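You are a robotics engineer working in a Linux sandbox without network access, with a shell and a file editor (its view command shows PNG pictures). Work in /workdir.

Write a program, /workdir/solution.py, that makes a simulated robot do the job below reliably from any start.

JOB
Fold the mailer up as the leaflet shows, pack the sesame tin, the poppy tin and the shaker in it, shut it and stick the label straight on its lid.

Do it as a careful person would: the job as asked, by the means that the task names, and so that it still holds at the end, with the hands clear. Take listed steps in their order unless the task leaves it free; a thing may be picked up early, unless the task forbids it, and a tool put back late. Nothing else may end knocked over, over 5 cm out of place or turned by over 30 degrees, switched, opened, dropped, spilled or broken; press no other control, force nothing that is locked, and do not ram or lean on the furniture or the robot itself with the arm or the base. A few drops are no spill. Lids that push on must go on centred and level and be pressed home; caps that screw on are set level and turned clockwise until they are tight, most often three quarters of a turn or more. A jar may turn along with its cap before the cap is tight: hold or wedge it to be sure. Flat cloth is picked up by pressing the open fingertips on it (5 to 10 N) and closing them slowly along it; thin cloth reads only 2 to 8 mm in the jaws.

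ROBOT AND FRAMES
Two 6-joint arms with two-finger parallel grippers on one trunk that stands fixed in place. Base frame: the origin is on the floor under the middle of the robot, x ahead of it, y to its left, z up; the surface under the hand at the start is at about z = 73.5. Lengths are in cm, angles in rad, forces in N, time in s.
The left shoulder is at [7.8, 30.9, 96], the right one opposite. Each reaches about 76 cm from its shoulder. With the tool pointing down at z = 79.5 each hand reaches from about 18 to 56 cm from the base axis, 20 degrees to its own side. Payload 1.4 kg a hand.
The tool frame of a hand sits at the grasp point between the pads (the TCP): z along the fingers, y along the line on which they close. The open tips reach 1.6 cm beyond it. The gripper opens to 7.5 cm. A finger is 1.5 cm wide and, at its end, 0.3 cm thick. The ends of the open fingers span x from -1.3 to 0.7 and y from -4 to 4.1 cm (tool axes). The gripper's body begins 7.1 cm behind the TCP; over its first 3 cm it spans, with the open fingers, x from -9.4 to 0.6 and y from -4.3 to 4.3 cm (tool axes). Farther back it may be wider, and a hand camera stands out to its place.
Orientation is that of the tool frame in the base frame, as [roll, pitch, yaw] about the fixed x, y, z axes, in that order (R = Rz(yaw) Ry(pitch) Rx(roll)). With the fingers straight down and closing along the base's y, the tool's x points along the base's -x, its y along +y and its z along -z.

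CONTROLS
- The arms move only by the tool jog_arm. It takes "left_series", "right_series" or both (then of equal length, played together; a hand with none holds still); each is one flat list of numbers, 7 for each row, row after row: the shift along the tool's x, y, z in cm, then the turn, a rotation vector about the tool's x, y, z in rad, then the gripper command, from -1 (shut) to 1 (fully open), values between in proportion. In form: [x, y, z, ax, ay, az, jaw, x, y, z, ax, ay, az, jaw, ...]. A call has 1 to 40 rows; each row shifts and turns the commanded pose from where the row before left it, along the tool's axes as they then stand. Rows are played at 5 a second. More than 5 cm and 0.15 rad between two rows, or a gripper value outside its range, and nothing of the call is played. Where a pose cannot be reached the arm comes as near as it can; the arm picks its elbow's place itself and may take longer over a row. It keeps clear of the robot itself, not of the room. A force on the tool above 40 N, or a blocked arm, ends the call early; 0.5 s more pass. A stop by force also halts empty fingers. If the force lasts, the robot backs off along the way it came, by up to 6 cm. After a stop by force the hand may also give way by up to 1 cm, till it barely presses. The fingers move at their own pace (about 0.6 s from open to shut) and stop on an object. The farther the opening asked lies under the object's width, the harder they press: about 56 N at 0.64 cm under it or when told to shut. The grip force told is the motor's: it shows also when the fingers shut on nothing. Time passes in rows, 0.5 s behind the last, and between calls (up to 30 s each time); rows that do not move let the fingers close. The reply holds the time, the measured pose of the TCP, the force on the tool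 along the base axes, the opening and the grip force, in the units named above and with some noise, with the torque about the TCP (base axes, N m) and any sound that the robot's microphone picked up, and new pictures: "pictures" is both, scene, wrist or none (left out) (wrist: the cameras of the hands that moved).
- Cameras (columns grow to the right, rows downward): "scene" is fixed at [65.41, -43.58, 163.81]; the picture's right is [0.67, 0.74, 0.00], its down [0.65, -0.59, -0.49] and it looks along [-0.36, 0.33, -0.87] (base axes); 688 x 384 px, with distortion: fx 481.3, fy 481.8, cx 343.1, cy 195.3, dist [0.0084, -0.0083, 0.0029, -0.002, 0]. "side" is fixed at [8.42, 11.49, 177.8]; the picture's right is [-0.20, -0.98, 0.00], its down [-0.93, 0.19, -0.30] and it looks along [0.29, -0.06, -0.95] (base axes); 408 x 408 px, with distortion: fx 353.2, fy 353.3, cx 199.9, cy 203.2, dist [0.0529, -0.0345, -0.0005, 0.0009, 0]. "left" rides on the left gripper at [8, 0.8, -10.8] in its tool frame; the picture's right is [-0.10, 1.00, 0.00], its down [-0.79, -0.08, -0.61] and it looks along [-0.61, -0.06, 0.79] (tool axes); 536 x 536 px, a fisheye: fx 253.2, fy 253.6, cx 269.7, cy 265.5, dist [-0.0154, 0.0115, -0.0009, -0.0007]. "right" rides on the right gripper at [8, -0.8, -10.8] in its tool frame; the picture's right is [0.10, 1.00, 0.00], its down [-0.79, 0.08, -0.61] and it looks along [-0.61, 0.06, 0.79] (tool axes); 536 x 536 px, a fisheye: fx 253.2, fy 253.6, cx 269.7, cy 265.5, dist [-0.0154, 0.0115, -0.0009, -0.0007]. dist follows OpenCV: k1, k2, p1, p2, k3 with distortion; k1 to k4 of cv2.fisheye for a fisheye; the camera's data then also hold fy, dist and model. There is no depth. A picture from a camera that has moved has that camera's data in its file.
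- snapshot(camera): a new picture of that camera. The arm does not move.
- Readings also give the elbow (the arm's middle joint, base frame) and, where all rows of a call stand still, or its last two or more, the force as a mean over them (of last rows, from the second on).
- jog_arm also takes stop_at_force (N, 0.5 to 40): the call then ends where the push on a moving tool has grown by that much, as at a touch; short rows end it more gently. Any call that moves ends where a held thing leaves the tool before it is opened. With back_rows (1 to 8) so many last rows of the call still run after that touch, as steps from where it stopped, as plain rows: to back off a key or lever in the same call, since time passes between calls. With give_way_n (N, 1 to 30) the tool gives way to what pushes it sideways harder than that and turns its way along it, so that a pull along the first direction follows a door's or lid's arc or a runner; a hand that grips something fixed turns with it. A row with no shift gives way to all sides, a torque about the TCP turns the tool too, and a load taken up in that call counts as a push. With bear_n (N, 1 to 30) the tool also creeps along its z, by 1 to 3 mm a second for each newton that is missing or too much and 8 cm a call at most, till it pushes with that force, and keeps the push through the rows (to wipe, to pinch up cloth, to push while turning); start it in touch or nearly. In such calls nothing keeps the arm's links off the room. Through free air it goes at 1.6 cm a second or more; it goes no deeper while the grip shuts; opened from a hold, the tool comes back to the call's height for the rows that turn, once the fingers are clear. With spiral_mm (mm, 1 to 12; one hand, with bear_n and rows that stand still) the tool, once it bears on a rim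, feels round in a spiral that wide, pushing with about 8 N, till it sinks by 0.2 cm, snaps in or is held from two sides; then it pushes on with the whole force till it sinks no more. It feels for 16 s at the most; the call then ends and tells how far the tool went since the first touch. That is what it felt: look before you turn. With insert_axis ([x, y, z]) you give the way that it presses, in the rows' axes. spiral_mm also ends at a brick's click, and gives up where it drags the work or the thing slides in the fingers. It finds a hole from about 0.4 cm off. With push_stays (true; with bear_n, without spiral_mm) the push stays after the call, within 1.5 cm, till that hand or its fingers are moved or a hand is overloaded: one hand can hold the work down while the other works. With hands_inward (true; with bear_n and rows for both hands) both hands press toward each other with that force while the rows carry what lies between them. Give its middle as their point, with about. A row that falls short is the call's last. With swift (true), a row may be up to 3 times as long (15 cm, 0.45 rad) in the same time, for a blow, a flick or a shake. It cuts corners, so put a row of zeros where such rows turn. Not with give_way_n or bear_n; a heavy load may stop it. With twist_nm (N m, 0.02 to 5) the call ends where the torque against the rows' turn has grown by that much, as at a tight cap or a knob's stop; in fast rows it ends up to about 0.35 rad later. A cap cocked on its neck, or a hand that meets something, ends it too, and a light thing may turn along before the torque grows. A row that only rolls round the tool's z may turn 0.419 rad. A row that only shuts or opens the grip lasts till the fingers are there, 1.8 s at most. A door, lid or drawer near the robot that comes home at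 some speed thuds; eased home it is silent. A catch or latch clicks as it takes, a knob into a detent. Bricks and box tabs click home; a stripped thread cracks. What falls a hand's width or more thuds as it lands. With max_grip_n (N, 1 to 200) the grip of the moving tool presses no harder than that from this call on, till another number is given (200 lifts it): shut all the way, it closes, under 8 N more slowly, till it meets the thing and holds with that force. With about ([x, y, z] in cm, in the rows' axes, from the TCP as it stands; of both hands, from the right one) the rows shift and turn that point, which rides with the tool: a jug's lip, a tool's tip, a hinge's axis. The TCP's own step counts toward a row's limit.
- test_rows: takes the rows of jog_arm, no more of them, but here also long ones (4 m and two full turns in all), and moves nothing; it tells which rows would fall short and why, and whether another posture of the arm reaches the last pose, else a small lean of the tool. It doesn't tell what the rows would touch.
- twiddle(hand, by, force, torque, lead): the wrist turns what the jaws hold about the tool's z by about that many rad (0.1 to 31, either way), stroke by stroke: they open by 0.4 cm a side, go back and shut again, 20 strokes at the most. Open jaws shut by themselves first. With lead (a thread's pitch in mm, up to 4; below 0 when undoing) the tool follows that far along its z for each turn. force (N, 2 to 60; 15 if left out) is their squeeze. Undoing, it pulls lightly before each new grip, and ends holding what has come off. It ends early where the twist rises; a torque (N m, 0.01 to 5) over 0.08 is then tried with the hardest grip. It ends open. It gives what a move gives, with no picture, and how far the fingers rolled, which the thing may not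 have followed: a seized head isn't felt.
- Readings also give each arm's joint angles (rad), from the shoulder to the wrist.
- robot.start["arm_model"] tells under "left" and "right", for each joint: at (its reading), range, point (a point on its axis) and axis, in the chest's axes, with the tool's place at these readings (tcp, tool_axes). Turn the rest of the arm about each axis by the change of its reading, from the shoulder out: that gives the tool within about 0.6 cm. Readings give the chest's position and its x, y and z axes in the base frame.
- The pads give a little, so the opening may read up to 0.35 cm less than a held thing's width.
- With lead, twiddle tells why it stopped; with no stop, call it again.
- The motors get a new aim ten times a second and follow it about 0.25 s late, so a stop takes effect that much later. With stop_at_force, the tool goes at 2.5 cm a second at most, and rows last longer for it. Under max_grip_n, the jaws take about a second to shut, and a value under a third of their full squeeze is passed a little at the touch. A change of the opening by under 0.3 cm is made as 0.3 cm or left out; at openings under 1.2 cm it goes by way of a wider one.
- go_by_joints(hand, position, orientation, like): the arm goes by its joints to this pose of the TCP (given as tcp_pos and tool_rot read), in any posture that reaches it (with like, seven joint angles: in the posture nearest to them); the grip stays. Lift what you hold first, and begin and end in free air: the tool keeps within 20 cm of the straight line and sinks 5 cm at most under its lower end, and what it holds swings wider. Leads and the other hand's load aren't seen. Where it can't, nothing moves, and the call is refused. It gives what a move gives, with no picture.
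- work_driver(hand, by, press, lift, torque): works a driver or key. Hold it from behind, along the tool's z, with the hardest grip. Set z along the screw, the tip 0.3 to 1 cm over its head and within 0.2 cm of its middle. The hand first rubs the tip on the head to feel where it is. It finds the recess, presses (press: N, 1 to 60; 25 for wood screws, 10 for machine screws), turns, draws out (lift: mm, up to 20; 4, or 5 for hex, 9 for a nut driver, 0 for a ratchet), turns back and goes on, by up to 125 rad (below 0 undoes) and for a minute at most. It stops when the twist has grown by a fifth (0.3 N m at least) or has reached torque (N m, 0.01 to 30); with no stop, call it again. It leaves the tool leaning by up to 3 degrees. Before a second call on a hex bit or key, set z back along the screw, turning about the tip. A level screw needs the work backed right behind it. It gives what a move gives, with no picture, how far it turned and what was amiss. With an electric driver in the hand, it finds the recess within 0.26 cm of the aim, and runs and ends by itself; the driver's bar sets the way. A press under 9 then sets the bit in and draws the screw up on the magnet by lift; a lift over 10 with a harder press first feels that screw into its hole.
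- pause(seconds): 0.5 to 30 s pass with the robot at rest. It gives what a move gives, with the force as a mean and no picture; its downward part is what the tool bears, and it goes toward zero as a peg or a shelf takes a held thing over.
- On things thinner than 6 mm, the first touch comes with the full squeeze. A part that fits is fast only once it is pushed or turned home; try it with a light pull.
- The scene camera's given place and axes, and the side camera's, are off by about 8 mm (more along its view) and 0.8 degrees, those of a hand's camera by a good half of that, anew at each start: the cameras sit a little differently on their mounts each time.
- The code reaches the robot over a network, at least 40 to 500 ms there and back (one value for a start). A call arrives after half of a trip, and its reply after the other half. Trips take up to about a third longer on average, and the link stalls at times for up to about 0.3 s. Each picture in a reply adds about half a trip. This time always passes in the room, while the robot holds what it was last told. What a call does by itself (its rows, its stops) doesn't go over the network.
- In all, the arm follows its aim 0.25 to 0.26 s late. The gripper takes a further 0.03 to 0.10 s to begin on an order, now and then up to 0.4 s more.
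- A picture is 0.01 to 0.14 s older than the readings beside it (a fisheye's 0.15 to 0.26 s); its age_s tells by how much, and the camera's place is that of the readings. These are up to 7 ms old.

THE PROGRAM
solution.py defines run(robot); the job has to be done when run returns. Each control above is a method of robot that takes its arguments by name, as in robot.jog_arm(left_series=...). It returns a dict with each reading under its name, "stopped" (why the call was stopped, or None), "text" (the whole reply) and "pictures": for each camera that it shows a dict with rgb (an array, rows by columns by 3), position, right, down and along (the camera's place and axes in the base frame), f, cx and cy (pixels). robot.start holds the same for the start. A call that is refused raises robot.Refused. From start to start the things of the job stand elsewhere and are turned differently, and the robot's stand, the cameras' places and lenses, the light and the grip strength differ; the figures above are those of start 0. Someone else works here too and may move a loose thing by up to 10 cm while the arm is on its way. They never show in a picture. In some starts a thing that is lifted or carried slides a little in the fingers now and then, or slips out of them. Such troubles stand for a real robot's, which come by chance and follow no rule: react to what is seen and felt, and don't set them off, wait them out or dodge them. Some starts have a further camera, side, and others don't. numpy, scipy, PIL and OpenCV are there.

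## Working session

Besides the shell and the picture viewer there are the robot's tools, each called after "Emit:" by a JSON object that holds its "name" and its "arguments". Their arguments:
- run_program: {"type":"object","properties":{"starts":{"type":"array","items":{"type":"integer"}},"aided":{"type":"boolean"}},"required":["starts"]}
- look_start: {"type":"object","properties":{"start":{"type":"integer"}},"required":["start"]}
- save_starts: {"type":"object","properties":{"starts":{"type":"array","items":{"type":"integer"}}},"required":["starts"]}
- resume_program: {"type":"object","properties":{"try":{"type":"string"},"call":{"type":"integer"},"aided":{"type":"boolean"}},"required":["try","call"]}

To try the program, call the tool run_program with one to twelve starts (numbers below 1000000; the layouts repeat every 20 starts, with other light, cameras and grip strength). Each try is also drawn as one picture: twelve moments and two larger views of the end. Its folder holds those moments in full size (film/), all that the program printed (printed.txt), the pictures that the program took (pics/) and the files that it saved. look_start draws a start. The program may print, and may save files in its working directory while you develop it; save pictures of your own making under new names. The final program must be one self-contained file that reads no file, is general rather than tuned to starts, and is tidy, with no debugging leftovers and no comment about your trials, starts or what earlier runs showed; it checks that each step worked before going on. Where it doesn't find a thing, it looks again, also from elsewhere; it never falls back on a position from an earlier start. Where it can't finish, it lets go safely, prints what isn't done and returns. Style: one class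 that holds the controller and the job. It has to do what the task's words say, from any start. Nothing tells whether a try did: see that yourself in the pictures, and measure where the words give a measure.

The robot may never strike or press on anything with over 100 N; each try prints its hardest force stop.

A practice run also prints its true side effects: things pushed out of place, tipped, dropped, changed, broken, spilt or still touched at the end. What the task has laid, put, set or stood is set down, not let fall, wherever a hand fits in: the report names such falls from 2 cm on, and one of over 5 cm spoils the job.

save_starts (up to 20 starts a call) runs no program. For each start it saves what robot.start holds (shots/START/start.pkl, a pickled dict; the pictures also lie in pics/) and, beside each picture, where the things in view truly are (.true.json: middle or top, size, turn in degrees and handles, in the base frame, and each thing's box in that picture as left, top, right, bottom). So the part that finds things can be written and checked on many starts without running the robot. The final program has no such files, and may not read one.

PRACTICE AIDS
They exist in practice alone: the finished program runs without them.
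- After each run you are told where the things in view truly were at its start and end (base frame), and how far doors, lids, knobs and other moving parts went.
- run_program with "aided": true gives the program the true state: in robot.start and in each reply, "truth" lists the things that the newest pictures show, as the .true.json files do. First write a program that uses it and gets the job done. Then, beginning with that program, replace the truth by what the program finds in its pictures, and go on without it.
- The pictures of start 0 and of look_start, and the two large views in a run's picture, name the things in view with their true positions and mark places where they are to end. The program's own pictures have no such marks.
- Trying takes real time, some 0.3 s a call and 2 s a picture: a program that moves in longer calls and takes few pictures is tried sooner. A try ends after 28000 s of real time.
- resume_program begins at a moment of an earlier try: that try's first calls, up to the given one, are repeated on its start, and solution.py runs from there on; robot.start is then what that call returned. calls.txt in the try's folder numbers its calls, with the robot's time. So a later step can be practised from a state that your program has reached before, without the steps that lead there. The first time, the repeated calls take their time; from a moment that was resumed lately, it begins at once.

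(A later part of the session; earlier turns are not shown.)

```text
truly, at the start (base frame, cm): mailer middle [35.4, 6.1, 73.6], turned -102.0 degrees; sesame tin middle [48.6, 30.6, 74.7], turned 19.0 degrees; mailer inside top [35.8, 6.1, 73.8], turned -102.0 degrees; poppy tin middle [61.1, 30.6, 74.7], turned 165.0 degrees; shaker middle [65.7, 39.2, 75.2], turned -172.0 degrees; label middle [59.0, -25.9, 81.0], turned -83.0 degrees; mailer left inner wall middle [39.7, 25.8, 73.6], turned to 0.0 degrees (shut 90.0, open 0.0); mailer left front ear middle [29.9, 20.6, 73.6], turned to -0.0 degrees (shut 90.0, open 0.0); mailer left wall top middle [39.0, 22.7, 73.6], turned to 0.0 degrees (shut 90.0, open 0.0); mailer left outer wall middle [38.3, 19.6, 73.6], turned to 0.0 degrees (shut 90.0, open 0.0); mailer left back ear middle [46.4, 17.0, 73.6], turned to 0.0 degrees (shut 90.0, open 0.0); mailer front wall middle [27.0, 8.0, 73.6], turned to 0.0 degrees (shut 90.0, open 0.0); mailer left lid wing middle [54.6, 14.0, 73.6], turned to 0.0 degrees (shut 90.0, open 0.0); mailer back wall middle [43.7, 4.3, 73.6], turned to -0.0 degrees (shut 90.0, open 0.0); label feeder middle [62.8, -25.4, 77.2], turned -83.0 degrees; mailer right inner wall middle [31.0, -13.5, 73.6], turned to 0.0 degrees (shut 90.0, open 0.0)
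truly, at the end (base frame, cm): mailer middle [44.3, 5.2, 73.6], turned -63.0 degrees; sesame tin middle [48.0, 0.6, 75.0], turned -43.0 degrees; mailer inside top [44.7, 5.4, 73.8], turned -63.0 degrees; poppy tin middle [45.0, 6.6, 75.0], turned 102.0 degrees; shaker middle [41.8, 10.9, 75.5], turned 118.0 degrees; label middle [45.3, 3.4, 79.4], turned -63.0 degrees; mailer left wall top middle [39.6, 14.6, 79.5], turned to 89.8 degrees (shut 90.0, open 0.0); mailer left back ear middle [42.4, 16.0, 76.4], turned to 89.5 degrees (shut 90.0, open 0.0); mailer left outer wall middle [39.5, 14.9, 76.6], turned to 89.5 degrees (shut 90.0, open 0.0); mailer right front ear middle [46.2, -5.6, 76.4], turned to 89.8 degrees (shut 90.0, open 0.0); mailer right wall top middle [49.0, -4.2, 79.5], turned to 82.6 degrees (shut 90.0, open 0.0); mailer left inner wall middle [39.8, 14.3, 76.6], turned to 89.5 degrees (shut 90.0, open 0.0); mailer left lid wing middle [40.3, 13.5, 77.1], turned to 101.6 degrees (shut 90.0, open 0.0); mailer left front ear middle [36.8, 13.2, 76.4], turned to 89.7 degrees (shut 90.0, open 0.0); mailer right outer wall middle [49.2, -4.5, 76.6], turned to 89.6 degrees (shut 90.0, open 0.0); mailer right inner wall middle [48.9, -3.9, 76.7], turned to 96.6 degrees (shut 90.0, open 0.0)
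truly, parts that move: mailer left inner wall turns from 90 (shut) to 0 (open) degrees: 0 at the start, 0 to 107.6 on the way, 89.5 at the end; mailer left front ear turns from 90 (shut) to 0 (open) degrees: -0 at the start, -45.4 to 172.1 on the way, 89.7 at the end; mailer left wall top turns from 90 (shut) to 0 (open) degrees: 0 at the start, 0 to 95.5 on the way, 89.8 at the end; mailer left outer wall turns from 90 (shut) to 0 (open) degrees: 0 at the start, -1.3 to 90.4 on the way, 89.5 at the end; mailer left back ear turns from 90 (shut) to 0 (open) degrees: 0 at the start, 0 to 95.7 on the way, 89.5 at the end; mailer front wall turns from 90 (shut) to 0 (open) degrees: 0 at the start, 0 to 153.8 on the way, 89.4 at the end; mailer left lid wing turns from 90 (shut) to 0 (open) degrees: 0 at the start, 0 to 172 on the way, 101.6 at the end; mailer back wall turns from 90 (shut) to 0 (open) degrees: -0 at the start, -0 to 91.3 on the way, 91 at the end
While trying to crease the lid: a wing didn't fold

start 216: the program ran to its end; ended at 844 s after 168 calls; force stops 0; side effects: none; picture: runs/095_start216/film.png
truly, at the start (base frame, cm): mailer middle [28.3, -1.7, 73.6], turned -89.0 degrees; sesame tin middle [66.3, 25.2, 74.7], turned -146.0 degrees; mailer inside top [28.7, -1.7, 73.8], turned -89.0 degrees; poppy tin middle [54.9, 18.0, 74.7], turned -46.0 degrees; shaker middle [45.6, 27.9, 75.2], turned 151.0 degrees; label middle [48.3, -29.9, 81.0], turned -102.0 degrees; mailer front wall middle [19.8, -1.9, 73.6], turned to -0.0 degrees (shut 90.0, open 0.0); mailer right outer wall middle [28.6, -15.4, 73.6], turned to 0.0 degrees (shut 90.0, open 0.0); mailer back wall middle [36.9, -1.5, 73.6], turned to -0.0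 degrees (shut 90.0, open 0.0); mailer right front ear middle [20.2, -14.9, 73.6], turned to -0.0 degrees (shut 90.0, open 0.0); mailer right wall top middle [28.7, -18.7, 73.6], turned to 0.0 degrees (shut 90.0, open 0.0); mailer right back ear middle [37.0, -14.5, 73.6], turned to 0.0 degrees (shut 90.0, open 0.0); mailer right inner wall middle [28.8, -21.9, 73.6], turned to 0.0 degrees (shut 90.0, open 0.0); mailer left outer wall middle [28.0, 12.1, 73.6], turned to 0.0 degrees (shut 90.0, open 0.0); mailer left front ear middle [19.6, 11.1, 73.6], turned to -0.0 degrees (shut 90.0, open 0.0); mailer lid middle [45.2, -1.3, 73.6], turned to -0.0 degrees (shut 90.0, open 0.0)
truly, at the end (base frame, cm): mailer middle [44.2, 5.3, 73.6], turned -63.0 degrees; sesame tin middle [48.1, 0.1, 75.0], turned 154.0 degrees; mailer inside top [44.5, 5.5, 73.8], turned -63.0 degrees; poppy tin middle [44.9, 6.1, 75.0], turned -95.0 degrees; shaker middle [42.0, 10.7, 75.5], turned 90.0 degrees; label middle [45.1, 3.6, 79.4], turned -64.0 degrees; mailer left wall top middle [39.4, 14.7, 79.5], turned to 90.3 degrees (shut 90.0, open 0.0); mailer left back ear middle [42.2, 16.1, 76.4], turned to 89.5 degrees (shut 90.0, open 0.0); mailer right front ear middle [46.1, -5.5, 76.4], turned to 89.7 degrees (shut 90.0, open 0.0); mailer left outer wall middle [39.2, 15.0, 76.6], turned to 89.5 degrees (shut 90.0, open 0.0); mailer right wall top middle [48.9, -4.1, 79.4], turned to 91.5 degrees (shut 90.0, open 0.0); mailer left inner wall middle [39.6, 14.3, 76.6], turned to 89.0 degrees (shut 90.0, open 0.0); mailer left lid wing middle [40.0, 13.5, 77.1], turned to 103.1 degrees (shut 90.0, open 0.0); mailer left front ear middle [36.6, 13.2, 76.4], turned to 89.6 degrees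 (shut 90.0, open 0.0); mailer right outer wall middle [49.1, -4.4, 76.6], turned to 89.5 degrees (shut 90.0, open 0.0); mailer right lid wing middle [48.5, -3.2, 77.1], turned to 95.2 degrees (shut 90.0, open 0.0)
truly, parts that move: mailer front wall turns from 90 (shut) to 0 (open) degrees: -0 at the start, -0 to 153.9 on the way, 89.4 at the end; mailer right outer wall turns from 90 (shut) to 0 (open) degrees: 0 at the start, 0 to 90 on the way, 89.5 at the end; mailer back wall turns from 90 (shut) to 0 (open) degrees: -0 at the start, -0 to 91.3 on the way, 91 at the end; mailer right front ear turns from 90 (shut) to 0 (open) degrees: -0 at the start, -46.2 to 172.1 on the way, 89.7 at the end; mailer right wall top turns from 90 (shut) to 0 (open) degrees: 0 at the start, 0 to 92.7 on the way, 91.5 at the end; mailer right back ear turns from 90 (shut) to 0 (open) degrees: 0 at the start, 0 to 91.4 on the way, 89.5 at the end; mailer right inner wall turns from 90 (shut) to 0 (open) degrees: 0 at the start, 0 to 111 on the way, 87.8 at the end; mailer left outer wall turns from 90 (shut) to 0 (open) degrees: 0 at the start, 0 to 90.3 on the way, 89.5 at the end

start 217: the program ran to its end; ended at 873 s after 165 calls; force stops 0; side effects: none; picture: runs/095_start217/film.png
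truly, at the start (base frame, cm): mailer middle [35.2, 12.8, 73.6], turned -79.0 degrees; sesame tin middle [66.7, 27.2, 74.7], turned -76.0 degrees; mailer inside top [35.6, 12.8, 73.8], turned -79.0 degrees; poppy tin middle [70.3, 38.1, 74.7], turned 177.0 degrees; shaker middle [47.2, 46.8, 75.2], turned 51.0 degrees; label middle [56.1, -16.1, 81.0], turned -64.0 degrees; mailer left wall top middle [31.8, 29.4, 73.6], turned to 0.0 degrees (shut 90.0, open 0.0); mailer left outer wall middle [32.5, 26.2, 73.6], turned to 0.0 degrees (shut 90.0, open 0.0); mailer left front ear middle [24.4, 23.8, 73.6], turned to -0.0 degrees (shut 90.0, open 0.0); mailer left inner wall middle [31.2, 32.5, 73.6], turned to 0.0 degrees (shut 90.0, open 0.0); mailer right front ear middle [29.5, -1.6, 73.6], turned to -0.0 degrees (shut 90.0, open 0.0); mailer left back ear middle [40.9, 27.1, 73.6], turned to 0.0 degrees (shut 90.0, open 0.0); mailer front wall middle [26.8, 11.1, 73.6], turned to 0.0 degrees (shut 90.0, open 0.0); mailer right outer wall middle [37.9, -0.7, 73.6], turned to 0.0 degrees (shut 90.0, open 0.0); mailer right wall top middle [38.6, -3.9, 73.6], turned to 0.0 degrees (shut 90.0, open 0.0); mailer right inner wall middle [39.2, -7.0, 73.6], turned to 0.0 degrees (shut 90.0, open 0.0)
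truly, at the end (base frame, cm): mailer middle [44.3, 5.4, 73.6], turned -62.0 degrees; sesame tin middle [47.9, 0.8, 75.0], turned -137.0 degrees; poppy tin middle [45.6, 5.7, 75.0], turned 108.0 degrees; shaker middle [42.2, 11.0, 75.5], turned -35.0 degrees; label middle [45.6, 3.4, 79.4], turned -63.0 degrees; mailer left wall top middle [39.4, 14.7, 79.5], turned to 86.6 degrees (shut 90.0, open 0.0); mailer left back ear middle [42.2, 16.1, 76.4], turned to 89.5 degrees (shut 90.0, open 0.0); mailer left outer wall middle [39.3, 15.0, 76.6], turned to 89.5 degrees (shut 90.0, open 0.0); mailer right front ear middle [46.3, -5.4, 76.4], turned to 89.8 degrees (shut 90.0, open 0.0); mailer right wall top middle [49.1, -3.9, 79.5], turned to 84.9 degrees (shut 90.0, open 0.0); mailer left inner wall middle [39.6, 14.4, 76.6], turned to 92.6 degrees (shut 90.0, open 0.0); mailer left lid wing middle [40.1, 13.6, 77.1], turned to 103.2 degrees (shut 90.0, open 0.0); mailer left front ear middle [36.6, 13.2, 76.4], turned to 89.6 degrees (shut 90.0, open 0.0); mailer right outer wall middle [49.3, -4.2, 76.6], turned to 89.6 degrees (shut 90.0, open 0.0); mailer right inner wall middle [49.0, -3.6, 76.7], turned to 94.4 degrees (shut 90.0, open 0.0); mailer right lid wing middle [48.6, -2.8, 77.1], turned to 101.8 degrees (shut 90.0, open 0.0)
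truly, parts that move: mailer left wall top turns from 90 (shut) to 0 (open) degrees: 0 at the start, 0 to 88.5 on the way, 86.6 at the end; mailer left outer wall turns from 90 (shut) to 0 (open) degrees: 0 at the start, -1.3 to 90.3 on the way, 89.5 at the end; mailer left front ear turns from 90 (shut) to 0 (open) degrees: -0 at the start, -50.5 to 172.1 on the way, 89.6 at the end; mailer left inner wall turns from 90 (shut) to 0 (open) degrees: 0 at the start, 0 to 110.2 on the way, 92.6 at the end; mailer right front ear turns from 90 (shut) to 0 (open) degrees: -0 at the start, -50.5 to 172.1 on the way, 89.8 at the end; mailer left back ear turns from 90 (shut) to 0 (open) degrees: 0 at the start, 0 to 91.5 on the way, 89.5 at the end; mailer front wall turns from 90 (shut) to 0 (open) degrees: 0 at the start, 0 to 155.2 on the way, 89.3 at the end; mailer right outer wall turns from 90 (shut) to 0 (open) degrees: 0 at the start, 0 to 90 on the way, 89.6 at the end
While trying to crease the lid: a wing didn't fold

start 218: the program ran to its end; ended at 867 s after 172 calls; force stops 0; side effects: none; picture: runs/095_start218/film.png
truly, at the start (base frame, cm): mailer middle [31.3, -11.3, 73.6], turned -85.0 degrees; sesame tin middle [52.9, 13.5, 74.7], turned 140.0 degrees; mailer inside top [31.7, -11.2, 73.8], turned -85.0 degrees; poppy tin middle [29.3, 16.6, 74.7], turned -83.0 degrees; shaker middle [42.8, 26.6, 75.2], turned -108.0 degrees; label middle [41.1, -33.5, 81.0], turned -127.0 degrees; mailer left inner wall middle [29.6, 8.8, 73.6], turned to 0.0 degrees (shut 90.0, open 0.0); mailer left wall top middle [29.9, 5.7, 73.6], turned to 0.0 degrees (shut 90.0, open 0.0); mailer left back ear middle [38.6, 2.4, 73.6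], turned to 0.0 degrees (shut 90.0, open 0.0); mailer front wall middle [22.8, -12.0, 73.6], turned to 0.0 degrees (shut 90.0, open 0.0); mailer left outer wall middle [30.1, 2.5, 73.6], turned to 0.0 degrees (shut 90.0, open 0.0); mailer right outer wall middle [32.4, -25.0, 73.6], turned to 0.0 degrees (shut 90.0, open 0.0); mailer back wall middle [39.8, -10.5, 73.6], turned to -0.0 degrees (shut 90.0, open 0.0); mailer right front ear middle [24.0, -24.9, 73.6], turned to -0.0 degrees (shut 90.0, open 0.0); mailer right wall top middle [32.7, -28.2, 73.6], turned to 0.0 degrees (shut 90.0, open 0.0); mailer left lid wing middle [47.3, 1.9, 73.6], turned to 0.0 degrees (shut 90.0, open 0.0)
truly, at the end (base frame, cm): mailer middle [44.2, 5.2, 73.6], turned -63.0 degrees; sesame tin middle [48.1, 0.2, 75.0], turned 96.0 degrees; mailer inside top [44.6, 5.4, 73.8], turned -63.0 degrees; poppy tin middle [45.1, 6.3, 75.0], turned -137.0 degrees; label middle [45.3, 3.4, 79.4], turned -63.0 degrees; mailer left wall top middle [39.5, 14.6, 79.5], turned to 90.2 degrees (shut 90.0, open 0.0); mailer left back ear middle [42.2, 16.0, 76.4], turned to 89.5 degrees (shut 90.0, open 0.0); mailer right front ear middle [46.2, -5.6, 76.4], turned to 89.9 degrees (shut 90.0, open 0.0); mailer right wall top middle [49.0, -4.2, 79.5], turned to 84.7 degrees (shut 90.0, open 0.0); mailer left outer wall middle [39.3, 14.9, 76.6], turned to 89.5 degrees (shut 90.0, open 0.0); mailer left inner wall middle [39.6, 14.2, 76.6], turned to 89.1 degrees (shut 90.0, open 0.0); mailer left lid wing middle [40.1, 13.4, 77.1], turned to 103.1 degrees (shut 90.0, open 0.0); mailer right outer wall middle [49.2, -4.5, 76.6], turned to 89.6 degrees (shut 90.0, open 0.0); mailer left front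 ear middle [36.6, 13.1, 76.4], turned to 89.9 degrees (shut 90.0, open 0.0); mailer right inner wall middle [48.8, -3.8, 76.7], turned to 94.5 degrees (shut 90.0, open 0.0); mailer front wall middle [39.2, 2.6, 76.5], turned to 89.4 degrees (shut 90.0, open 0.0)
truly, parts that move: mailer left inner wall turns from 90 (shut) to 0 (open) degrees: 0 at the start, 0 to 108.5 on the way, 89.1 at the end; mailer left wall top turns from 90 (shut) to 0 (open) degrees: 0 at the start, 0 to 93.1 on the way, 90.2 at the end; mailer left back ear turns from 90 (shut) to 0 (open) degrees: 0 at the start, 0 to 93.3 on the way, 89.5 at the end; mailer front wall turns from 90 (shut) to 0 (open) degrees: 0 at the start, 0 to 151.8 on the way, 89.4 at the end; mailer left outer wall turns from 90 (shut) to 0 (open) degrees: 0 at the start, 0 to 90.3 on the way, 89.5 at the end; mailer right outer wall turns from 90 (shut) to 0 (open) degrees: 0 at the start, 0 to 90.1 on the way, 89.6 at the end; mailer back wall turns from 90 (shut) to 0 (open) degrees: -0 at the start, -0 to 92.4 on the way, 91 at the end; mailer right front ear turns from 90 (shut) to 0 (open) degrees: -0 at the start, -38.8 to 172.1 on the way, 89.9 at the end
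While trying to crease the lid: stopped in row 3 (right hand): the arm was blocked; the commanded pose is now the measured one

start 219: the program ran to its end; ended at 914 s after 164 calls; force stops 0; side effects: none; picture: runs/095_start219/film.png
truly, at the start (base frame, cm): mailer middle [37.5, 8.9, 73.6], turned -76.0 degrees; sesame tin middle [49.0, 44.3, 74.7], turned 37.0 degrees; mailer inside top [37.9, 9.0, 73.8], turned -76.0 degrees; poppy tin middle [44.7, 33.3, 74.7], turned 7.0 degrees; shaker middle [63.5, 32.9, 75.2], turned 37.0 degrees; label middle [52.0, -17.6, 81.0], turned -80.0 degrees; mailer right front ear middle [32.5, -5.7, 73.6], turned to -0.0 degrees (shut 90.0, open 0.0); mailer front wall middle [29.2, 6.8, 73.6], turned to 0.0 degrees (shut 90.0, open 0.0); mailer right outer wall middle [40.9, -4.4, 73.6], turned to 0.0 degrees (shut 90.0, open 0.0); mailer right wall top middle [41.7, -7.6, 73.6], turned to 0.0 degrees (shut 90.0, open 0.0); mailer right inner wall middle [42.4, -10.6, 73.6], turned to 0.0 degrees (shut 90.0, open 0.0); mailer left inner wall middle [32.6, 28.5, 73.6], turned to 0.0 degrees (shut 90.0, open 0.0); mailer left wall top middle [33.4, 25.4, 73.6], turned to 0.0 degrees (shut 90.0, open 0.0); mailer left front ear middle [26.2, 19.4, 73.6], turned to -0.0 degrees (shut 90.0, open 0.0); mailer right back ear middle [48.9, -1.6, 73.6], turned to 0.0 degrees (shut 90.0, open 0.0); mailer left outer wall middle [34.1, 22.2, 73.6], turned to 0.0 degrees (shut 90.0, open 0.0)
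truly, at the end (base frame, cm): mailer middle [44.6, 7.2, 73.6], turned -63.0 degrees; sesame tin middle [48.3, 2.5, 75.0], turned -46.0 degrees; poppy tin middle [45.6, 8.4, 75.0], turned -61.0 degrees; shaker middle [42.5, 13.3, 75.5], turned -30.0 degrees; label middle [45.9, 5.5, 79.4], turned -63.0 degrees; mailer left wall top middle [39.8, 16.6, 79.4], turned to 91.3 degrees (shut 90.0, open 0.0); mailer left back ear middle [42.6, 18.0, 76.4], turned to 89.5 degrees (shut 90.0, open 0.0); mailer right front ear middle [46.5, -3.6, 76.4], turned to 89.6 degrees (shut 90.0, open 0.0); mailer right wall top middle [49.3, -2.2, 79.5], turned to 84.9 degrees (shut 90.0, open 0.0); mailer left outer wall middle [39.7, 16.9, 76.6], turned to 89.5 degrees (shut 90.0, open 0.0); mailer left inner wall middle [40.0, 16.3, 76.6], turned to 88.0 degrees (shut 90.0, open 0.0); mailer left lid wing middle [40.5, 15.5, 77.1], turned to 101.8 degrees (shut 90.0, open 0.0); mailer right outer wall middle [49.5, -2.5, 76.6], turned to 89.5 degrees (shut 90.0, open 0.0); mailer left front ear middle [37.0, 15.2, 76.4], turned to 89.7 degrees (shut 90.0, open 0.0); mailer right inner wall middle [49.2, -1.8, 76.7], turned to 94.3 degrees (shut 90.0, open 0.0); mailer right lid wing middle [48.8, -1.1, 77.1], turned to 100.5 degrees (shut 90.0, open 0.0)
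truly, parts that move: mailer right front ear turns from 90 (shut) to 0 (open) degrees: -0 at the start, -49.3 to 172.1 on the way, 89.6 at the end; mailer front wall turns from 90 (shut) to 0 (open) degrees: 0 at the start, 0 to 154.8 on the way, 89.3 at the end; mailer right outer wall turns from 90 (shut) to 0 (open) degrees: 0 at the start, 0 to 90 on the way, 89.5 at the end; mailer right wall top turns from 90 (shut) to 0 (open) degrees: 0 at the start, 0 to 96.3 on the way, 84.9 at the end; mailer right inner wall turns from 90 (shut) to 0 (open) degrees: 0 at the start, -0.1 to 110.7 on the way, 94.3 at the end; mailer left inner wall turns from 90 (shut) to 0 (open) degrees: 0 at the start, 0 to 109.2 on the way, 88 at the end; mailer left wall top turns from 90 (shut) to 0 (open) degrees: 0 at the start, 0 to 93.9 on the way, 91.3 at the end; mailer left front ear turns from 90 (shut) to 0 (open) degrees: -0 at the start, -49.3 to 172.1 on the way, 89.7 at the end

start 220: the program ran to its end; ended at 882 s after 173 calls; force stops 1, the hardest at 40 N; side effects: none; picture: runs/095_start220/film.png
truly, at the start (base frame, cm): mailer middle [27.8, -11.0, 73.6], turned -102.0 degrees; sesame tin middle [54.9, 8.5, 74.7], turned 28.0 degrees; mailer inside top [28.2, -11.1, 73.8], turned -102.0 degrees; poppy tin middle [47.6, 31.8, 74.7], turned 169.0 degrees; shaker middle [45.6, 5.2, 75.2], turned -57.0 degrees; label middle [36.1, -40.3, 81.0], turned -63.0 degrees; mailer left inner wall middle [31.9, 8.7, 73.6], turned to 0.0 degrees (shut 90.0, open 0.0); mailer left wall top middle [31.3, 5.6, 73.6], turned to 0.0 degrees (shut 90.0, open 0.0); mailer left outer wall middle [30.6, 2.4, 73.6], turned to 0.0 degrees (shut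 90.0, open 0.0); mailer left front ear middle [22.2, 3.4, 73.6], turned to -0.0 degrees (shut 90.0, open 0.0); mailer left back ear middle [38.7, 0.0, 73.6], turned to 0.0 degrees (shut 90.0, open 0.0); mailer left lid wing middle [46.9, -2.9, 73.6], turned to 0.0 degrees (shut 90.0, open 0.0); mailer right outer wall middle [25.0, -24.5, 73.6], turned to 0.0 degrees (shut 90.0, open 0.0); mailer back wall middle [36.2, -12.8, 73.6], turned to -0.0 degrees (shut 90.0, open 0.0); mailer right back ear middle [33.4, -25.4, 73.6], turned to 0.0 degrees (shut 90.0, open 0.0); mailer right wall top middle [24.3, -27.6, 73.6], turned to 0.0 degrees (shut 90.0, open 0.0)
truly, at the end (base frame, cm): mailer middle [44.5, 5.5, 73.6], turned -63.0 degrees; sesame tin middle [48.2, 1.6, 75.0], turned -7.0 degrees; poppy tin middle [45.3, 7.2, 75.0], turned 105.0 degrees; shaker middle [42.4, 11.3, 75.5], turned -89.0 degrees; label middle [45.6, 3.3, 79.4], turned -62.0 degrees; mailer left wall top middle [39.7, 14.8, 79.5], turned to 86.1 degrees (shut 90.0, open 0.0); mailer left back ear middle [42.5, 16.2, 76.4], turned to 89.5 degrees (shut 90.0, open 0.0); mailer left outer wall middle [39.5, 15.1, 76.6], turned to 89.5 degrees (shut 90.0, open 0.0); mailer right front ear middle [46.4, -5.3, 76.4], turned to 89.6 degrees (shut 90.0, open 0.0); mailer right wall top middle [49.3, -3.9, 79.5], turned to 86.4 degrees (shut 90.0, open 0.0); mailer left inner wall middle [39.9, 14.5, 76.6], turned to 93.1 degrees (shut 90.0, open 0.0); mailer left lid wing middle [40.3, 13.7, 77.1], turned to 103.2 degrees (shut 90.0, open 0.0); mailer left front ear middle [36.9, 13.4, 76.4], turned to 89.8 degrees (shut 90.0, open 0.0); mailer right outer wall middle [49.4, -4.2, 76.6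], turned to 89.5 degrees (shut 90.0, open 0.0); mailer right lid wing middle [48.8, -2.8, 77.1], turned to 100.6 degrees (shut 90.0, open 0.0); mailer right inner wall middle [49.1, -3.6, 76.6], turned to 92.8 degrees (shut 90.0, open 0.0)
truly, parts that move: mailer left inner wall turns from 90 (shut) to 0 (open) degrees: 0 at the start, 0 to 111.8 on the way, 93.1 at the end; mailer left wall top turns from 90 (shut) to 0 (open) degrees: 0 at the start, 0 to 88.2 on the way, 86.1 at the end; mailer left outer wall turns from 90 (shut) to 0 (open) degrees: 0 at the start, -1.3 to 90.1 on the way, 89.5 at the end; mailer left front ear turns from 90 (shut) to 0 (open) degrees: -0 at the start, -50.7 to 172 on the way, 89.8 at the end; mailer left back ear turns from 90 (shut) to 0 (open) degrees: 0 at the start, 0 to 92.5 on the way, 89.5 at the end; mailer left lid wing turns from 90 (shut) to 0 (open) degrees: 0 at the start, 0 to 172 on the way, 103.2 at the end; mailer right outer wall turns from 90 (shut) to 0 (open) degrees: 0 at the start, 0 to 90.2 on the way, 89.5 at the end; mailer back wall turns from 90 (shut) to 0 (open) degrees: -0 at the start, -0 to 92.3 on the way, 91 at the end
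While trying to set the sesame tin aside: the sesame tin has moved
While trying to pack the shaker: stopped in row 8 (left hand): the force on the tool passed its limit at 40 N (the readings are from after the stop); the commanded pose is now the measured one

start 223: the program ran to its end; ended at 877 s after 166 calls; force stops 0; side effects: none; picture: runs/095_start223/film.png
truly, at the start (base frame, cm): mailer middle [28.7, -6.7, 73.6], turned -89.0 degrees; sesame tin middle [53.0, 17.8, 74.7], turned 170.0 degrees; mailer inside top [29.1, -6.7, 73.8], turned -89.0 degrees; poppy tin middle [34.6, 28.9, 74.7], turned 106.0 degrees; shaker middle [47.1, 31.3, 75.2], turned 161.0 degrees; label middle [49.4, -38.8, 81.0], turned -71.0 degrees; mailer left inner wall middle [28.3, 13.4, 73.6], turned to 0.0 degrees (shut 90.0, open 0.0); mailer left wall top middle [28.4, 10.3, 73.6], turned to 0.0 degrees (shut 90.0, open 0.0); mailer left back ear middle [36.9, 6.4, 73.6], turned to 0.0 degrees (shut 90.0, open 0.0); mailer left outer wall middle [28.4, 7.0, 73.6], turned to 0.0 degrees (shut 90.0, open 0.0); mailer left lid wing middle [45.5, 5.4, 73.6], turned to 0.0 degrees (shut 90.0, open 0.0); mailer left front ear middle [20.0, 6.1, 73.6], turned to -0.0 degrees (shut 90.0, open 0.0); mailer front wall middle [20.2, -6.9, 73.6], turned to -0.0 degrees (shut 90.0, open 0.0); mailer right outer wall middle [29.0, -20.5, 73.6], turned to 0.0 degrees (shut 90.0, open 0.0); mailer right front ear middle [20.6, -19.9, 73.6], turned to -0.0 degrees (shut 90.0, open 0.0); mailer back wall middle [37.3, -6.6, 73.6], turned to -0.0 degrees (shut 90.0, open 0.0)
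truly, at the end (base frame, cm): mailer middle [43.9, 5.5, 73.6], turned -63.0 degrees; mailer inside top [44.3, 5.7, 73.8], turned -63.0 degrees; poppy tin middle [44.8, 6.5, 75.0], turned 44.0 degrees; label middle [45.0, 3.5, 79.4], turned -62.0 degrees; mailer left wall top middle [39.1, 14.8, 79.5], turned to 83.0 degrees (shut 90.0, open 0.0); mailer left back ear middle [41.9, 16.3, 76.4], turned to 89.5 degrees (shut 90.0, open 0.0); mailer right front ear middle [45.9, -5.3, 76.4], turned to 89.9 degrees (shut 90.0, open 0.0); mailer right wall top middle [48.7, -3.9, 79.5], turned to 88.5 degrees (shut 90.0, open 0.0); mailer left outer wall middle [39.0, 15.1, 76.6], turned to 89.6 degrees (shut 90.0, open 0.0); mailer left inner wall middle [39.3, 14.5, 76.7], turned to 96.2 degrees (shut 90.0, open 0.0); mailer left lid wing middle [39.8, 13.7, 77.1], turned to 101.9 degrees (shut 90.0, open 0.0); mailer right outer wall middle [48.9, -4.2, 76.6], turned to 89.5 degrees (shut 90.0, open 0.0); mailer left front ear middle [36.3, 13.4, 76.4], turned to 89.7 degrees (shut 90.0, open 0.0); mailer right inner wall middle [48.5, -3.6, 76.6], turned to 90.8 degrees (shut 90.0, open 0.0); mailer front wall middle [38.9, 2.9, 76.5], turned to 89.4 degrees (shut 90.0, open 0.0); mailer tuck flap middle [39.1, 3.0, 76.4], turned to 88.2 degrees (shut 90.0, open 0.0)
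truly, parts that move: mailer left inner wall turns from 90 (shut) to 0 (open) degrees: 0 at the start, 0 to 110.2 on the way, 96.2 at the end; mailer left wall top turns from 90 (shut) to 0 (open) degrees: 0 at the start, 0 to 83.5 on the way, 83 at the end; mailer left back ear turns from 90 (shut) to 0 (open) degrees: 0 at the start, 0 to 92.5 on the way, 89.5 at the end; mailer left outer wall turns from 90 (shut) to 0 (open) degrees: 0 at the start, 0 to 90 on the way, 89.6 at the end; mailer left lid wing turns from 90 (shut) to 0 (open) degrees: 0 at the start, 0 to 172 on the way, 101.9 at the end; mailer left front ear turns from 90 (shut) to 0 (open) degrees: -0 at the start, -50.2 to 172 on the way, 89.7 at the end; mailer front wall turns from 90 (shut) to 0 (open) degrees: -0 at the start, -0 to 155.2 on the way, 89.4 at the end; mailer right outer wall turns from 90 (shut) to 0 (open) degrees: 0 at the start, 0 to 90.4 on the way, 89.5 at the end
While trying to set the shaker aside: the shaker has moved

start 230: the program ran to its end; ended at 861 s after 166 calls; force stops 0; side effects: none; picture: runs/095_start230/film.png
truly, at the start (base frame, cm): mailer middle [35.1, -11.0, 73.6], turned -76.0 degrees; sesame tin middle [51.0, 29.3, 74.7], turned -170.0 degrees; mailer inside top [35.5, -10.9, 73.8], turned -76.0 degrees; poppy tin middle [57.1, 15.7, 74.7], turned 38.0 degrees; shaker middle [40.4, 22.3, 75.2], turned -137.0 degrees; label middle [35.4, -40.6, 81.0], turned -105.0 degrees; mailer front wall middle [26.9, -13.1, 73.6], turned to 0.0 degrees (shut 90.0, open 0.0); mailer back wall middle [43.4, -8.9, 73.6], turned to -0.0 degrees (shut 90.0, open 0.0); mailer left front ear middle [23.8, -0.4, 73.6], turned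 to -0.0 degrees (shut 90.0, open 0.0); mailer left outer wall middle [31.7, 2.4, 73.6], turned to 0.0 degrees (shut 90.0, open 0.0); mailer right front ear middle [30.1, -25.6, 73.6], turned to -0.0 degrees (shut 90.0, open 0.0); mailer right outer wall middle [38.5, -24.3, 73.6], turned to 0.0 degrees (shut 90.0, open 0.0); mailer left wall top middle [31.0, 5.5, 73.6], turned to 0.0 degrees (shut 90.0, open 0.0); mailer left back ear middle [40.1, 3.7, 73.6], turned to 0.0 degrees (shut 90.0, open 0.0); mailer right wall top middle [39.3, -27.4, 73.6], turned to 0.0 degrees (shut 90.0, open 0.0); mailer right back ear middle [46.5, -21.5, 73.6], turned to 0.0 degrees (shut 90.0, open 0.0)
truly, at the end (base frame, cm): mailer middle [44.4, 5.4, 73.6], turned -63.0 degrees; sesame tin middle [48.5, 0.7, 75.0], turned 128.0 degrees; mailer inside top [44.7, 5.6, 73.8], turned -63.0 degrees; poppy tin middle [45.3, 6.5, 75.0], turned -8.0 degrees; shaker middle [42.3, 11.4, 75.5], turned 172.0 degrees; label middle [45.6, 3.1, 79.4], turned -64.0 degrees; mailer left wall top middle [39.6, 14.8, 79.5], turned to 86.1 degrees (shut 90.0, open 0.0); mailer left back ear middle [42.4, 16.2, 76.4], turned to 89.5 degrees (shut 90.0, open 0.0); mailer right front ear middle [46.3, -5.4, 76.4], turned to 89.7 degrees (shut 90.0, open 0.0); mailer left outer wall middle [39.5, 15.1, 76.6], turned to 89.5 degrees (shut 90.0, open 0.0); mailer right wall top middle [49.1, -4.0, 79.5], turned to 86.3 degrees (shut 90.0, open 0.0); mailer left inner wall middle [39.8, 14.4, 76.6], turned to 93.2 degrees (shut 90.0, open 0.0); mailer left lid wing middle [40.2, 13.7, 77.1], turned to 102.2 degrees (shut 90.0, open 0.0); mailer left front ear middle [36.8, 13.3, 76.4], turned to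 89.6 degrees (shut 90.0, open 0.0); mailer right outer wall middle [49.3, -4.3, 76.6], turned to 89.5 degrees (shut 90.0, open 0.0); mailer right inner wall middle [49.0, -3.7, 76.6], turned to 92.9 degrees (shut 90.0, open 0.0)
truly, parts that move: mailer front wall turns from 90 (shut) to 0 (open) degrees: 0 at the start, 0 to 154.8 on the way, 89.4 at the end; mailer back wall turns from 90 (shut) to 0 (open) degrees: -0 at the start, -0 to 91.3 on the way, 91 at the end; mailer left front ear turns from 90 (shut) to 0 (open) degrees: -0 at the start, -48.7 to 172.1 on the way, 89.6 at the end; mailer left outer wall turns from 90 (shut) to 0 (open) degrees: 0 at the start, -1.4 to 90.3 on the way, 89.5 at the end; mailer right front ear turns from 90 (shut) to 0 (open) degrees: -0 at the start, -48.7 to 172.1 on the way, 89.7 at the end; mailer right outer wall turns from 90 (shut) to 0 (open) degrees: 0 at the start, 0 to 90.3 on the way, 89.5 at the end; mailer left wall top turns from 90 (shut) to 0 (open) degrees: 0 at the start, 0 to 87.4 on the way, 86.1 at the end; mailer left back ear turns from 90 (shut) to 0 (open) degrees: 0 at the start, 0 to 92.9 on the way, 89.5 at the end

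start 231: the program ran to its end; ended at 965 s after 183 calls; force stops 1, the hardest at 40 N; side effects: none; picture: runs/095_start231/film.png
truly, at the start (base frame, cm): mailer middle [24.5, 4.5, 73.6], turned -80.0 degrees; sesame tin middle [56.9, 20.2, 74.7], turned 72.0 degrees; mailer inside top [24.9, 4.5, 73.8], turned -80.0 degrees; poppy tin middle [43.6, 28.6, 74.7], turned 134.0 degrees; shaker middle [30.5, 40.1, 75.2], turned -170.0 degrees; label middle [38.5, -21.4, 81.0], turned -128.0 degrees; mailer right outer wall middle [26.8, -9.1, 73.6], turned to 0.0 degrees (shut 90.0, open 0.0); mailer right back ear middle [34.9, -6.9, 73.6], turned to 0.0 degrees (shut 90.0, open 0.0); mailer left inner wall middle [21.1, 24.4, 73.6], turned to 0.0 degrees (shut 90.0, open 0.0); mailer left back ear middle [30.6, 18.7, 73.6], turned to 0.0 degrees (shut 90.0, open 0.0); mailer right wall top middle [27.3, -12.3, 73.6], turned to 0.0 degrees (shut 90.0, open 0.0); mailer left wall top middle [21.6, 21.2, 73.6], turned to 0.0 degrees (shut 90.0, open 0.0); mailer back wall middle [32.9, 5.9, 73.6], turned to -0.0 degrees (shut 90.0, open 0.0); mailer left outer wall middle [22.2, 18.0, 73.6], turned to 0.0 degrees (shut 90.0, open 0.0); mailer right front ear middle [18.3, -9.7, 73.6], turned to -0.0 degrees (shut 90.0, open 0.0); mailer right inner wall middle [27.8, -15.4, 73.6], turned to 0.0 degrees (shut 90.0, open 0.0)
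truly, at the end (base frame, cm): mailer middle [44.5, 5.4, 73.6], turned -63.0 degrees; sesame tin middle [48.1, 0.9, 75.0], turned 19.0 degrees; poppy tin middle [45.3, 6.5, 75.0], turned 72.0 degrees; label middle [46.0, 3.2, 79.4], turned -63.0 degrees; mailer left wall top middle [39.8, 14.8, 79.5], turned to 83.0 degrees (shut 90.0, open 0.0); label feeder middle [41.5, -23.7, 77.2], turned -128.0 degrees; mailer left back ear middle [42.5, 16.2, 76.4], turned to 89.5 degrees (shut 90.0, open 0.0); mailer right front ear middle [46.4, -5.4, 76.4], turned to 89.7 degrees (shut 90.0, open 0.0); mailer left outer wall middle [39.6, 15.1, 76.6], turned to 89.6 degrees (shut 90.0, open 0.0); mailer right wall top middle [49.3, -4.0, 79.4], turned to 91.4 degrees (shut 90.0, open 0.0); mailer left inner wall middle [39.9, 14.5, 76.7], turned to 96.3 degrees (shut 90.0, open 0.0); mailer left lid wing middle [40.3, 13.8, 77.1], turned to 100.1 degrees (shut 90.0, open 0.0); mailer right outer wall middle [49.4, -4.3, 76.6], turned to 89.5 degrees (shut 90.0, open 0.0); mailer left front ear middle [36.9, 13.3, 76.4], turned to 89.7 degrees (shut 90.0, open 0.0); mailer right inner wall middle [49.1, -3.6, 76.6], turned to 87.9 degrees (shut 90.0, open 0.0); mailer front wall middle [39.4, 2.8, 76.5], turned to 89.3 degrees (shut 90.0, open 0.0)
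truly, parts that move: mailer right outer wall turns from 90 (shut) to 0 (open) degrees: 0 at the start, 0 to 90.2 on the way, 89.5 at the end; mailer right back ear turns from 90 (shut) to 0 (open) degrees: 0 at the start, 0 to 92.4 on the way, 89.5 at the end; mailer left inner wall turns from 90 (shut) to 0 (open) degrees: 0 at the start, 0 to 109.3 on the way, 96.3 at the end; mailer left back ear turns from 90 (shut) to 0 (open) degrees: 0 at the start, 0 to 91.2 on the way, 89.5 at the end; mailer right wall top turns from 90 (shut) to 0 (open) degrees: 0 at the start, 0 to 92.7 on the way, 91.4 at the end; mailer left wall top turns from 90 (shut) to 0 (open) degrees: 0 at the start, 0 to 85.2 on the way, 83 at the end; mailer back wall turns from 90 (shut) to 0 (open) degrees: -0 at the start, -0 to 91.7 on the way, 91.1 at the end; mailer left outer wall turns from 90 (shut) to 0 (open) degrees: 0 at the start, -0.5 to 90.3 on the way, 89.6 at the end
While trying to crease the front wall: stopped in row 14 (left hand): the force on the tool passed its limit at 40 N (the readings are from after the stop); the commanded pose is now the measured one
While trying to crease the front wall: the front wall was missed
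```

```bash
cd /workdir/dev; cp -r src src_095; W=170 ./sh.py 095:215,217 12-13; W=170 N=9 ./sh.py 095:213 15; sed -n '/def crease_wings/,/def at_flap/p' src/e_job.py
```

```text
#### 095_start215
== 12 crease the wings call 132 t 705 1426 | P[41.8 4.4 -12]
133 confirm | S408 .96 [.1 -.1 .3]
134 crease_wings lw0.2 rw0.2 LLW=89 M=(41.9,4.1,-12,0) RLW=89 poppyt=(43.4,4.9,75.1,0) sesame=(42,-1.4,75,0) shaker=(43.6,10.2,75.6,0)
135 crease_wings LLW=48 RLW=47
136 act | S346 .95 [.2 0 -.3]
== 13 crease the lid call 136 t 730 1477 | P[41 7 0]
137 confirm | S317 .9 [.3 .1 -.6]
138 hold_front rw0.2
139 act M=(41,6.6,-1,0) poppyt=(42.4,7.6,75,0) sesame=(42.3,1.2,75,0) shaker=(41.6,12.9,75.5,0) | S344 .97 [.3 .1 0] | P[41.3 6.7 -1]
140 confirm | S303 .91 [.2 .2 .2]
141 hold_front rw0.2
142 confirm rw0.2 | S261 .87 [.2 .1 .6]
143 sweep_wing le[.5 1 0]w0.5 LIW=89 LLW=172
144 confirm le[.3 .8 -.6]w0.5 sesame=(42.1,1.1,75,0) shaker=(41.4,12.8,75.5,0) | S282 .84 [0 -.2 .4] L=2/1
145 sweep_wing re[1.1 -2.8 -.6]w0.0 M=(41.3,6.9,1,0) RLW=72 poppyt=(42.6,7.9,75,0) sesame=(42.6,1.5,75,0) shaker=(41.6,13.2,75.5,0)
FAIL crease the lid a wing didn't fold
146 let_go LLW=103 M=(41.2,7.6,-6,0) RLW=50 poppyt=(42.6,8.5,75,0) sesame=(42,2,75,0) shaker=(42.2,13.9,75.5,0)
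147 act | S336 .95 [.1 .1 -.1] L=3/1? RLW=49/50 TF=-0/0?
AGAIN call 147 t 794 | P[41.3 7.7 -6.1]
148 confirm | S311 .91 [.2 .2 -.6]
149 hold_front rw0.2
150 confirm rw0.2 | S271 .89 [.2 .1 0]
151 sweep_wing le[.2 .8 .1]w0.5 LLW=172 LWT=90
152 confirm lw0.4 M=(41,7.1,-6,0) poppyt=(42.5,8,75,0) sesame=(41.9,1.5,75,0) shaker=(42,13.4,75.5,0) | S274 .82 [.1 -.2 .3] L=3/1
153 sweep_wing re[.5 -1.3 .1]w0.4 RLW=172
154 twist_flap rw0.2 RLW=101
155 confirm lw0.4 rw0.2 L=2 TF=66 | S288 .87 [0 -.1 -.1]
156 crease_flap TF=80
157 crease_flap TF=108
158 act le[0 .2 .5]w0.4 L=65 M=(41.3,6.6,-5,0) TF=62 poppyt=(42.7,7.5,75,0) sesame=(42.3,.9,75,0) shaker=(42.1,12.9,75.5,0)
159 act LLW=104 M=(41.7,6.1,-3,0) poppyt=(43,7,75,0) sesame=(42.8,.5,75,0) shaker=(42.3,12.4,75.5,0)
160 act | S353 .93 [.3 0 -.2] L=37/65? TF=59/62?
#### 095_start217
== 12 crease the wings call 115 t 588 1342 | P[40.8 8.3 0]
116 confirm | S519 .97 [.1 .1 -.8]
117 crease_wings lw0.2 rw0.2 LLW=91 M=(41.2,8.6,-2,0) RLW=90 poppyt=(42.4,8.4,75,0) sesame=(42.2,3,75,0) shaker=(42.1,14.5,75.5,0)
118 crease_wings LLW=48 RLW=46
119 act | S418 .98 [.1 0 -.2]
== 13 crease the lid call 119 t 610 1388 | P[41.3 8.6 -2.2]
120 confirm | S297 .88 [0 .1 -.2]
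121 hold_front rw0.2 M=(41.4,8.7,-2,0) poppyt=(42.6,8.5,75,0) sesame=(42.4,3.1,75,0) shaker=(42.3,14.6,75.5,0)
122 confirm rw0.2 | S240 .85 [-.1 -.1 -.9]
123 sweep_wing le[.1 1 -.2]w0.5 LLW=172
124 confirm le[.2 .9 -.2]w0.5 | S348 .94 [.1 -.3 -.4] L=-0/0
125 sweep_wing re[.7 -2.1 .1]w0.3 M=(41.6,8.5,-1,0) RLW=172 poppyt=(42.9,8.4,75,0) sesame=(42.8,2.9,75.1,0)
FAIL crease the lid a wing didn't fold
126 let_go LLW=103 M=(42.2,8.5,-1,0) RLW=94 poppyt=(43.5,8.4,75,0) sesame=(43.3,2.9,75,0) shaker=(43,14.5,75.5,0)
127 act | S396 .98 [-.1 0 -.2] L=-2/1? RLW=90/94 TF=5/0?
AGAIN call 127 t 652 | P[42.1 8.5 -1.2]
128 confirm | S315 .9 [-.1 .1 -.6]
129 hold_front rw0.2 M=(42.4,8.6,-2,0) poppyt=(43.7,8.5,75,0) sesame=(43.5,3,75,0) shaker=(43.2,14.6,75.5,0)
130 confirm rw0.2 | S250 .85 [-.1 .1 -.9]
131 sweep_wing le[-.2 .6 .2]w0.5 LLW=172
132 confirm lw0.5 M=(42.2,8.2,-1,0) poppyt=(43.6,8.1,75,0) sesame=(43.4,2.6,75,0) shaker=(43.1,14.2,75.5,0) | S336 .92 [.1 -.3 -.6] L=-3/0
133 sweep_wing re[-.2 -.8 .2]w0.5 RLW=172
134 twist_flap rw0.2 RLW=102 TF=2
135 confirm lw0.5 re[.1 -.4 .6]w0.2 L=5 M=(42.3,8.2,-1,4) TF=69 poppyt=(43.8,8.1,75.3,4) sesame=(43.5,2.6,75.3,4) shaker=(43.3,14.2,75.8,4) | S200 .67 [.1 -.2 -.2]
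136 crease_flap re[-.3 -.2 .5]w4.5 L=3 M=(42.3,8.2,-1,1) TF=82 poppyt=(43.7,8,75.1,1) sesame=(43.5,2.6,75.1,1) shaker=(43.2,14.2,75.6,1)
137 crease_flap TF=104
138 crease_flap re[0 -.4 .6]w4.5 L=5 M=(42.3,8.2,-1,2) TF=116 poppyt=(43.7,8,75.2,2) sesame=(43.5,2.6,75.2,2) shaker=(43.3,14.2,75.7,2)
139 act le[-.2 .1 .7]w0.5 BW=91 L=65 M=(42.9,7.6,2,0) TF=64 poppyt=(44.2,7.5,75,0) sesame=(44.3,2.1,75,0) shaker=(43.4,13.6,75.5,0)
140 act LLW=104 M=(43.3,7.3,2,0) poppyt=(44.5,7.2,75,0) sesame=(44.6,1.8,75,0) shaker=(43.6,13.3,75.5,0)
141 act | S401 .97 [.1 -.2 -.5] L=33/65? TF=66/64?
#### 095_start213
== 15 stick the label on call 153 t 722 1639 | P[44 6 30] | P[44 6 30] | P[44 6 30] | P[44 6 30] | P[44 6 30] | P[44 6 30] | P[44 6 30]
154 act M=(44.4,5.2,27,0) sesame=(48.2,.2,75,0)
155 act re[.1 -.2 .5] TF=88 | S523 .97 [.1 .1 .1] | P[44.5 5.3 27.1]
156 search | SEE label [31.5 -31 -16.8] (31.3, -30.9, 81.0, -16.0, 0)
157 take_label label=(32.3,-30.8,84.4,-15,50)
158 take_label label=(32.7,-31,88.2,-16,50)
REACH [2.6 .5 -.2] (-16.0, 50) [6.6 -3.4 -6.6]
159 confirm label=(47.2,4.4,86.1,28,51) | S464 .95 [0 -.1 -.2]
160 act le[.4 -.1 .6]w0.0 label=(45.8,3.5,80.7,28,7)
    def crease_wings(self):
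        """Both hands pinch a wing and twist it forward, which puts no load on the lid's crease."""
        start = {side: self.shape["wing", side] for side in HANDS}

        def twist(share, radius=2.3, **options):
            for self.side in HANDS[::-1]:
                turn = rz(start[self.side] + share * (90 - start[self.side]))
                self.to(LEFT, np.array([DEPTH, WING, 11.5]) + radius * turn @ Y, turn @ aim(-90, 50),
                        contact=TIP, together=self.side == LEFT, **options)

        self.both([2, 21, 13], aim(-50, 35), 4, contact=TIP)
        twist(0, 8)
        self.confirm(follow=True)
        twist(0, speed=2)
        twist(0, width=0)
        self.wait(3)
        for share in np.linspace(0, 1, 7)[1:]:
            twist(share)
        self.wait(8)
        self.play()
        held = min(self.opening(hand) for hand in HANDS) > .1
        twist(.75)
        twist(.5)
        twist(.5, width=4)
        self.wait(2)
        twist(.5, 8)
        self.play()
        self.feel([("wing", side) for side in HANDS], held, "a wing was missed")

    def sweep_wing(self, grip, height):
        """One finger swings a wing in, and the jaws squeeze it against the standing lid."""
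        def go(point, width, **options):
            self.to(LEFT, LID_CREASE + ry(-self.shape["lid"]) @ point, grip, width,
                    contact=finger(width, -np.sign(grip[0, 1])), **options)

        def behind_wing(angle):
            return np.array([-.2, WING, height]) + rz(angle) @ [.6, 3.1 - .15 * self.attempt, 0]

        go(behind_wing(0) + 5.5 * Y, 0)
        go(behind_wing(0), 0, speed=2)
        for angle in (25, 50, 75, 100, 120):
            go(behind_wing(angle), 1.1 - behind_wing(angle)[0],
               force=-np.interp(angle, [30, 90], [0, 2.7]) * rz(angle) @ X, speed=1.2)
        go([-2.1, 7.2, height], 2.7, speed=1)
        go([-.25, 6.8, height], 0)
        self.wait(4)
        self.play()
        self.feel([("wing", self.side)], .3 < self.opening(LEFT) < 1, "a wing didn't fold")

    def crease_lid(self):
        """Fold both wings and the tuck flap in, and bend the lid forward."""
        grip = aim(90, -48)
        self.hold_front(-2, 16)
        self.confirm(follow=True)
        self.to(LEFT, [-2, 23, 12], aim(0, 10), 0, contact=TIP)
        self.to(LEFT, [6, 20, 11], ry(-10) @ aim(90, -35))
        self.sweep_wing(grip, 5.4)
        self.to(LEFT, force=-10 * Z)
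        self.jaws(RIGHT, 3)
        self.to(RIGHT, [-DEPTH, -5, 9])
        self.to(RIGHT, [-4, -20, 14], aim(90, 40), 0)
        self.confirm(follow=True, creases=["lid"])
        self.to(RIGHT, [7, -21, 15], aim(90, 50))
        self.side = RIGHT
        self.sweep_wing(aim(-90, 60), 7.3)
        self.side = LEFT
        self.wait(20)
        self.to(RIGHT, [4, -8.5, 13.5], width=5.5, contact=TIP)
        self.wait(2)
        self.to(RIGHT, [4, -13, 14])
        self.crease_flap()

        def bend(angle, spot=(-.25, 7, 5.36), **options):
            self.to(LEFT, LID_CREASE + ry(-angle) @ spot, ry(-angle) @ grip, contact=TIP, **options)

        for angle in np.linspace(0, 63, 5)[1:]:
            bend(angle, force=-(4 + angle / 15) * Z)
        self.wait(16)
        bend(50, force=-2 * Z)
        bend(32, force=-2 * Z)
        bend(32, (-1.5, 8.5, 5.8), width=5)
        self.wait(2)
        bend(32, (-1.5, 14, 8))
        self.to(LEFT, [1, 19, 15], ry(-15) @ aim(70, -25))

    def at_flap(self, angle, spot, width, **options):
```

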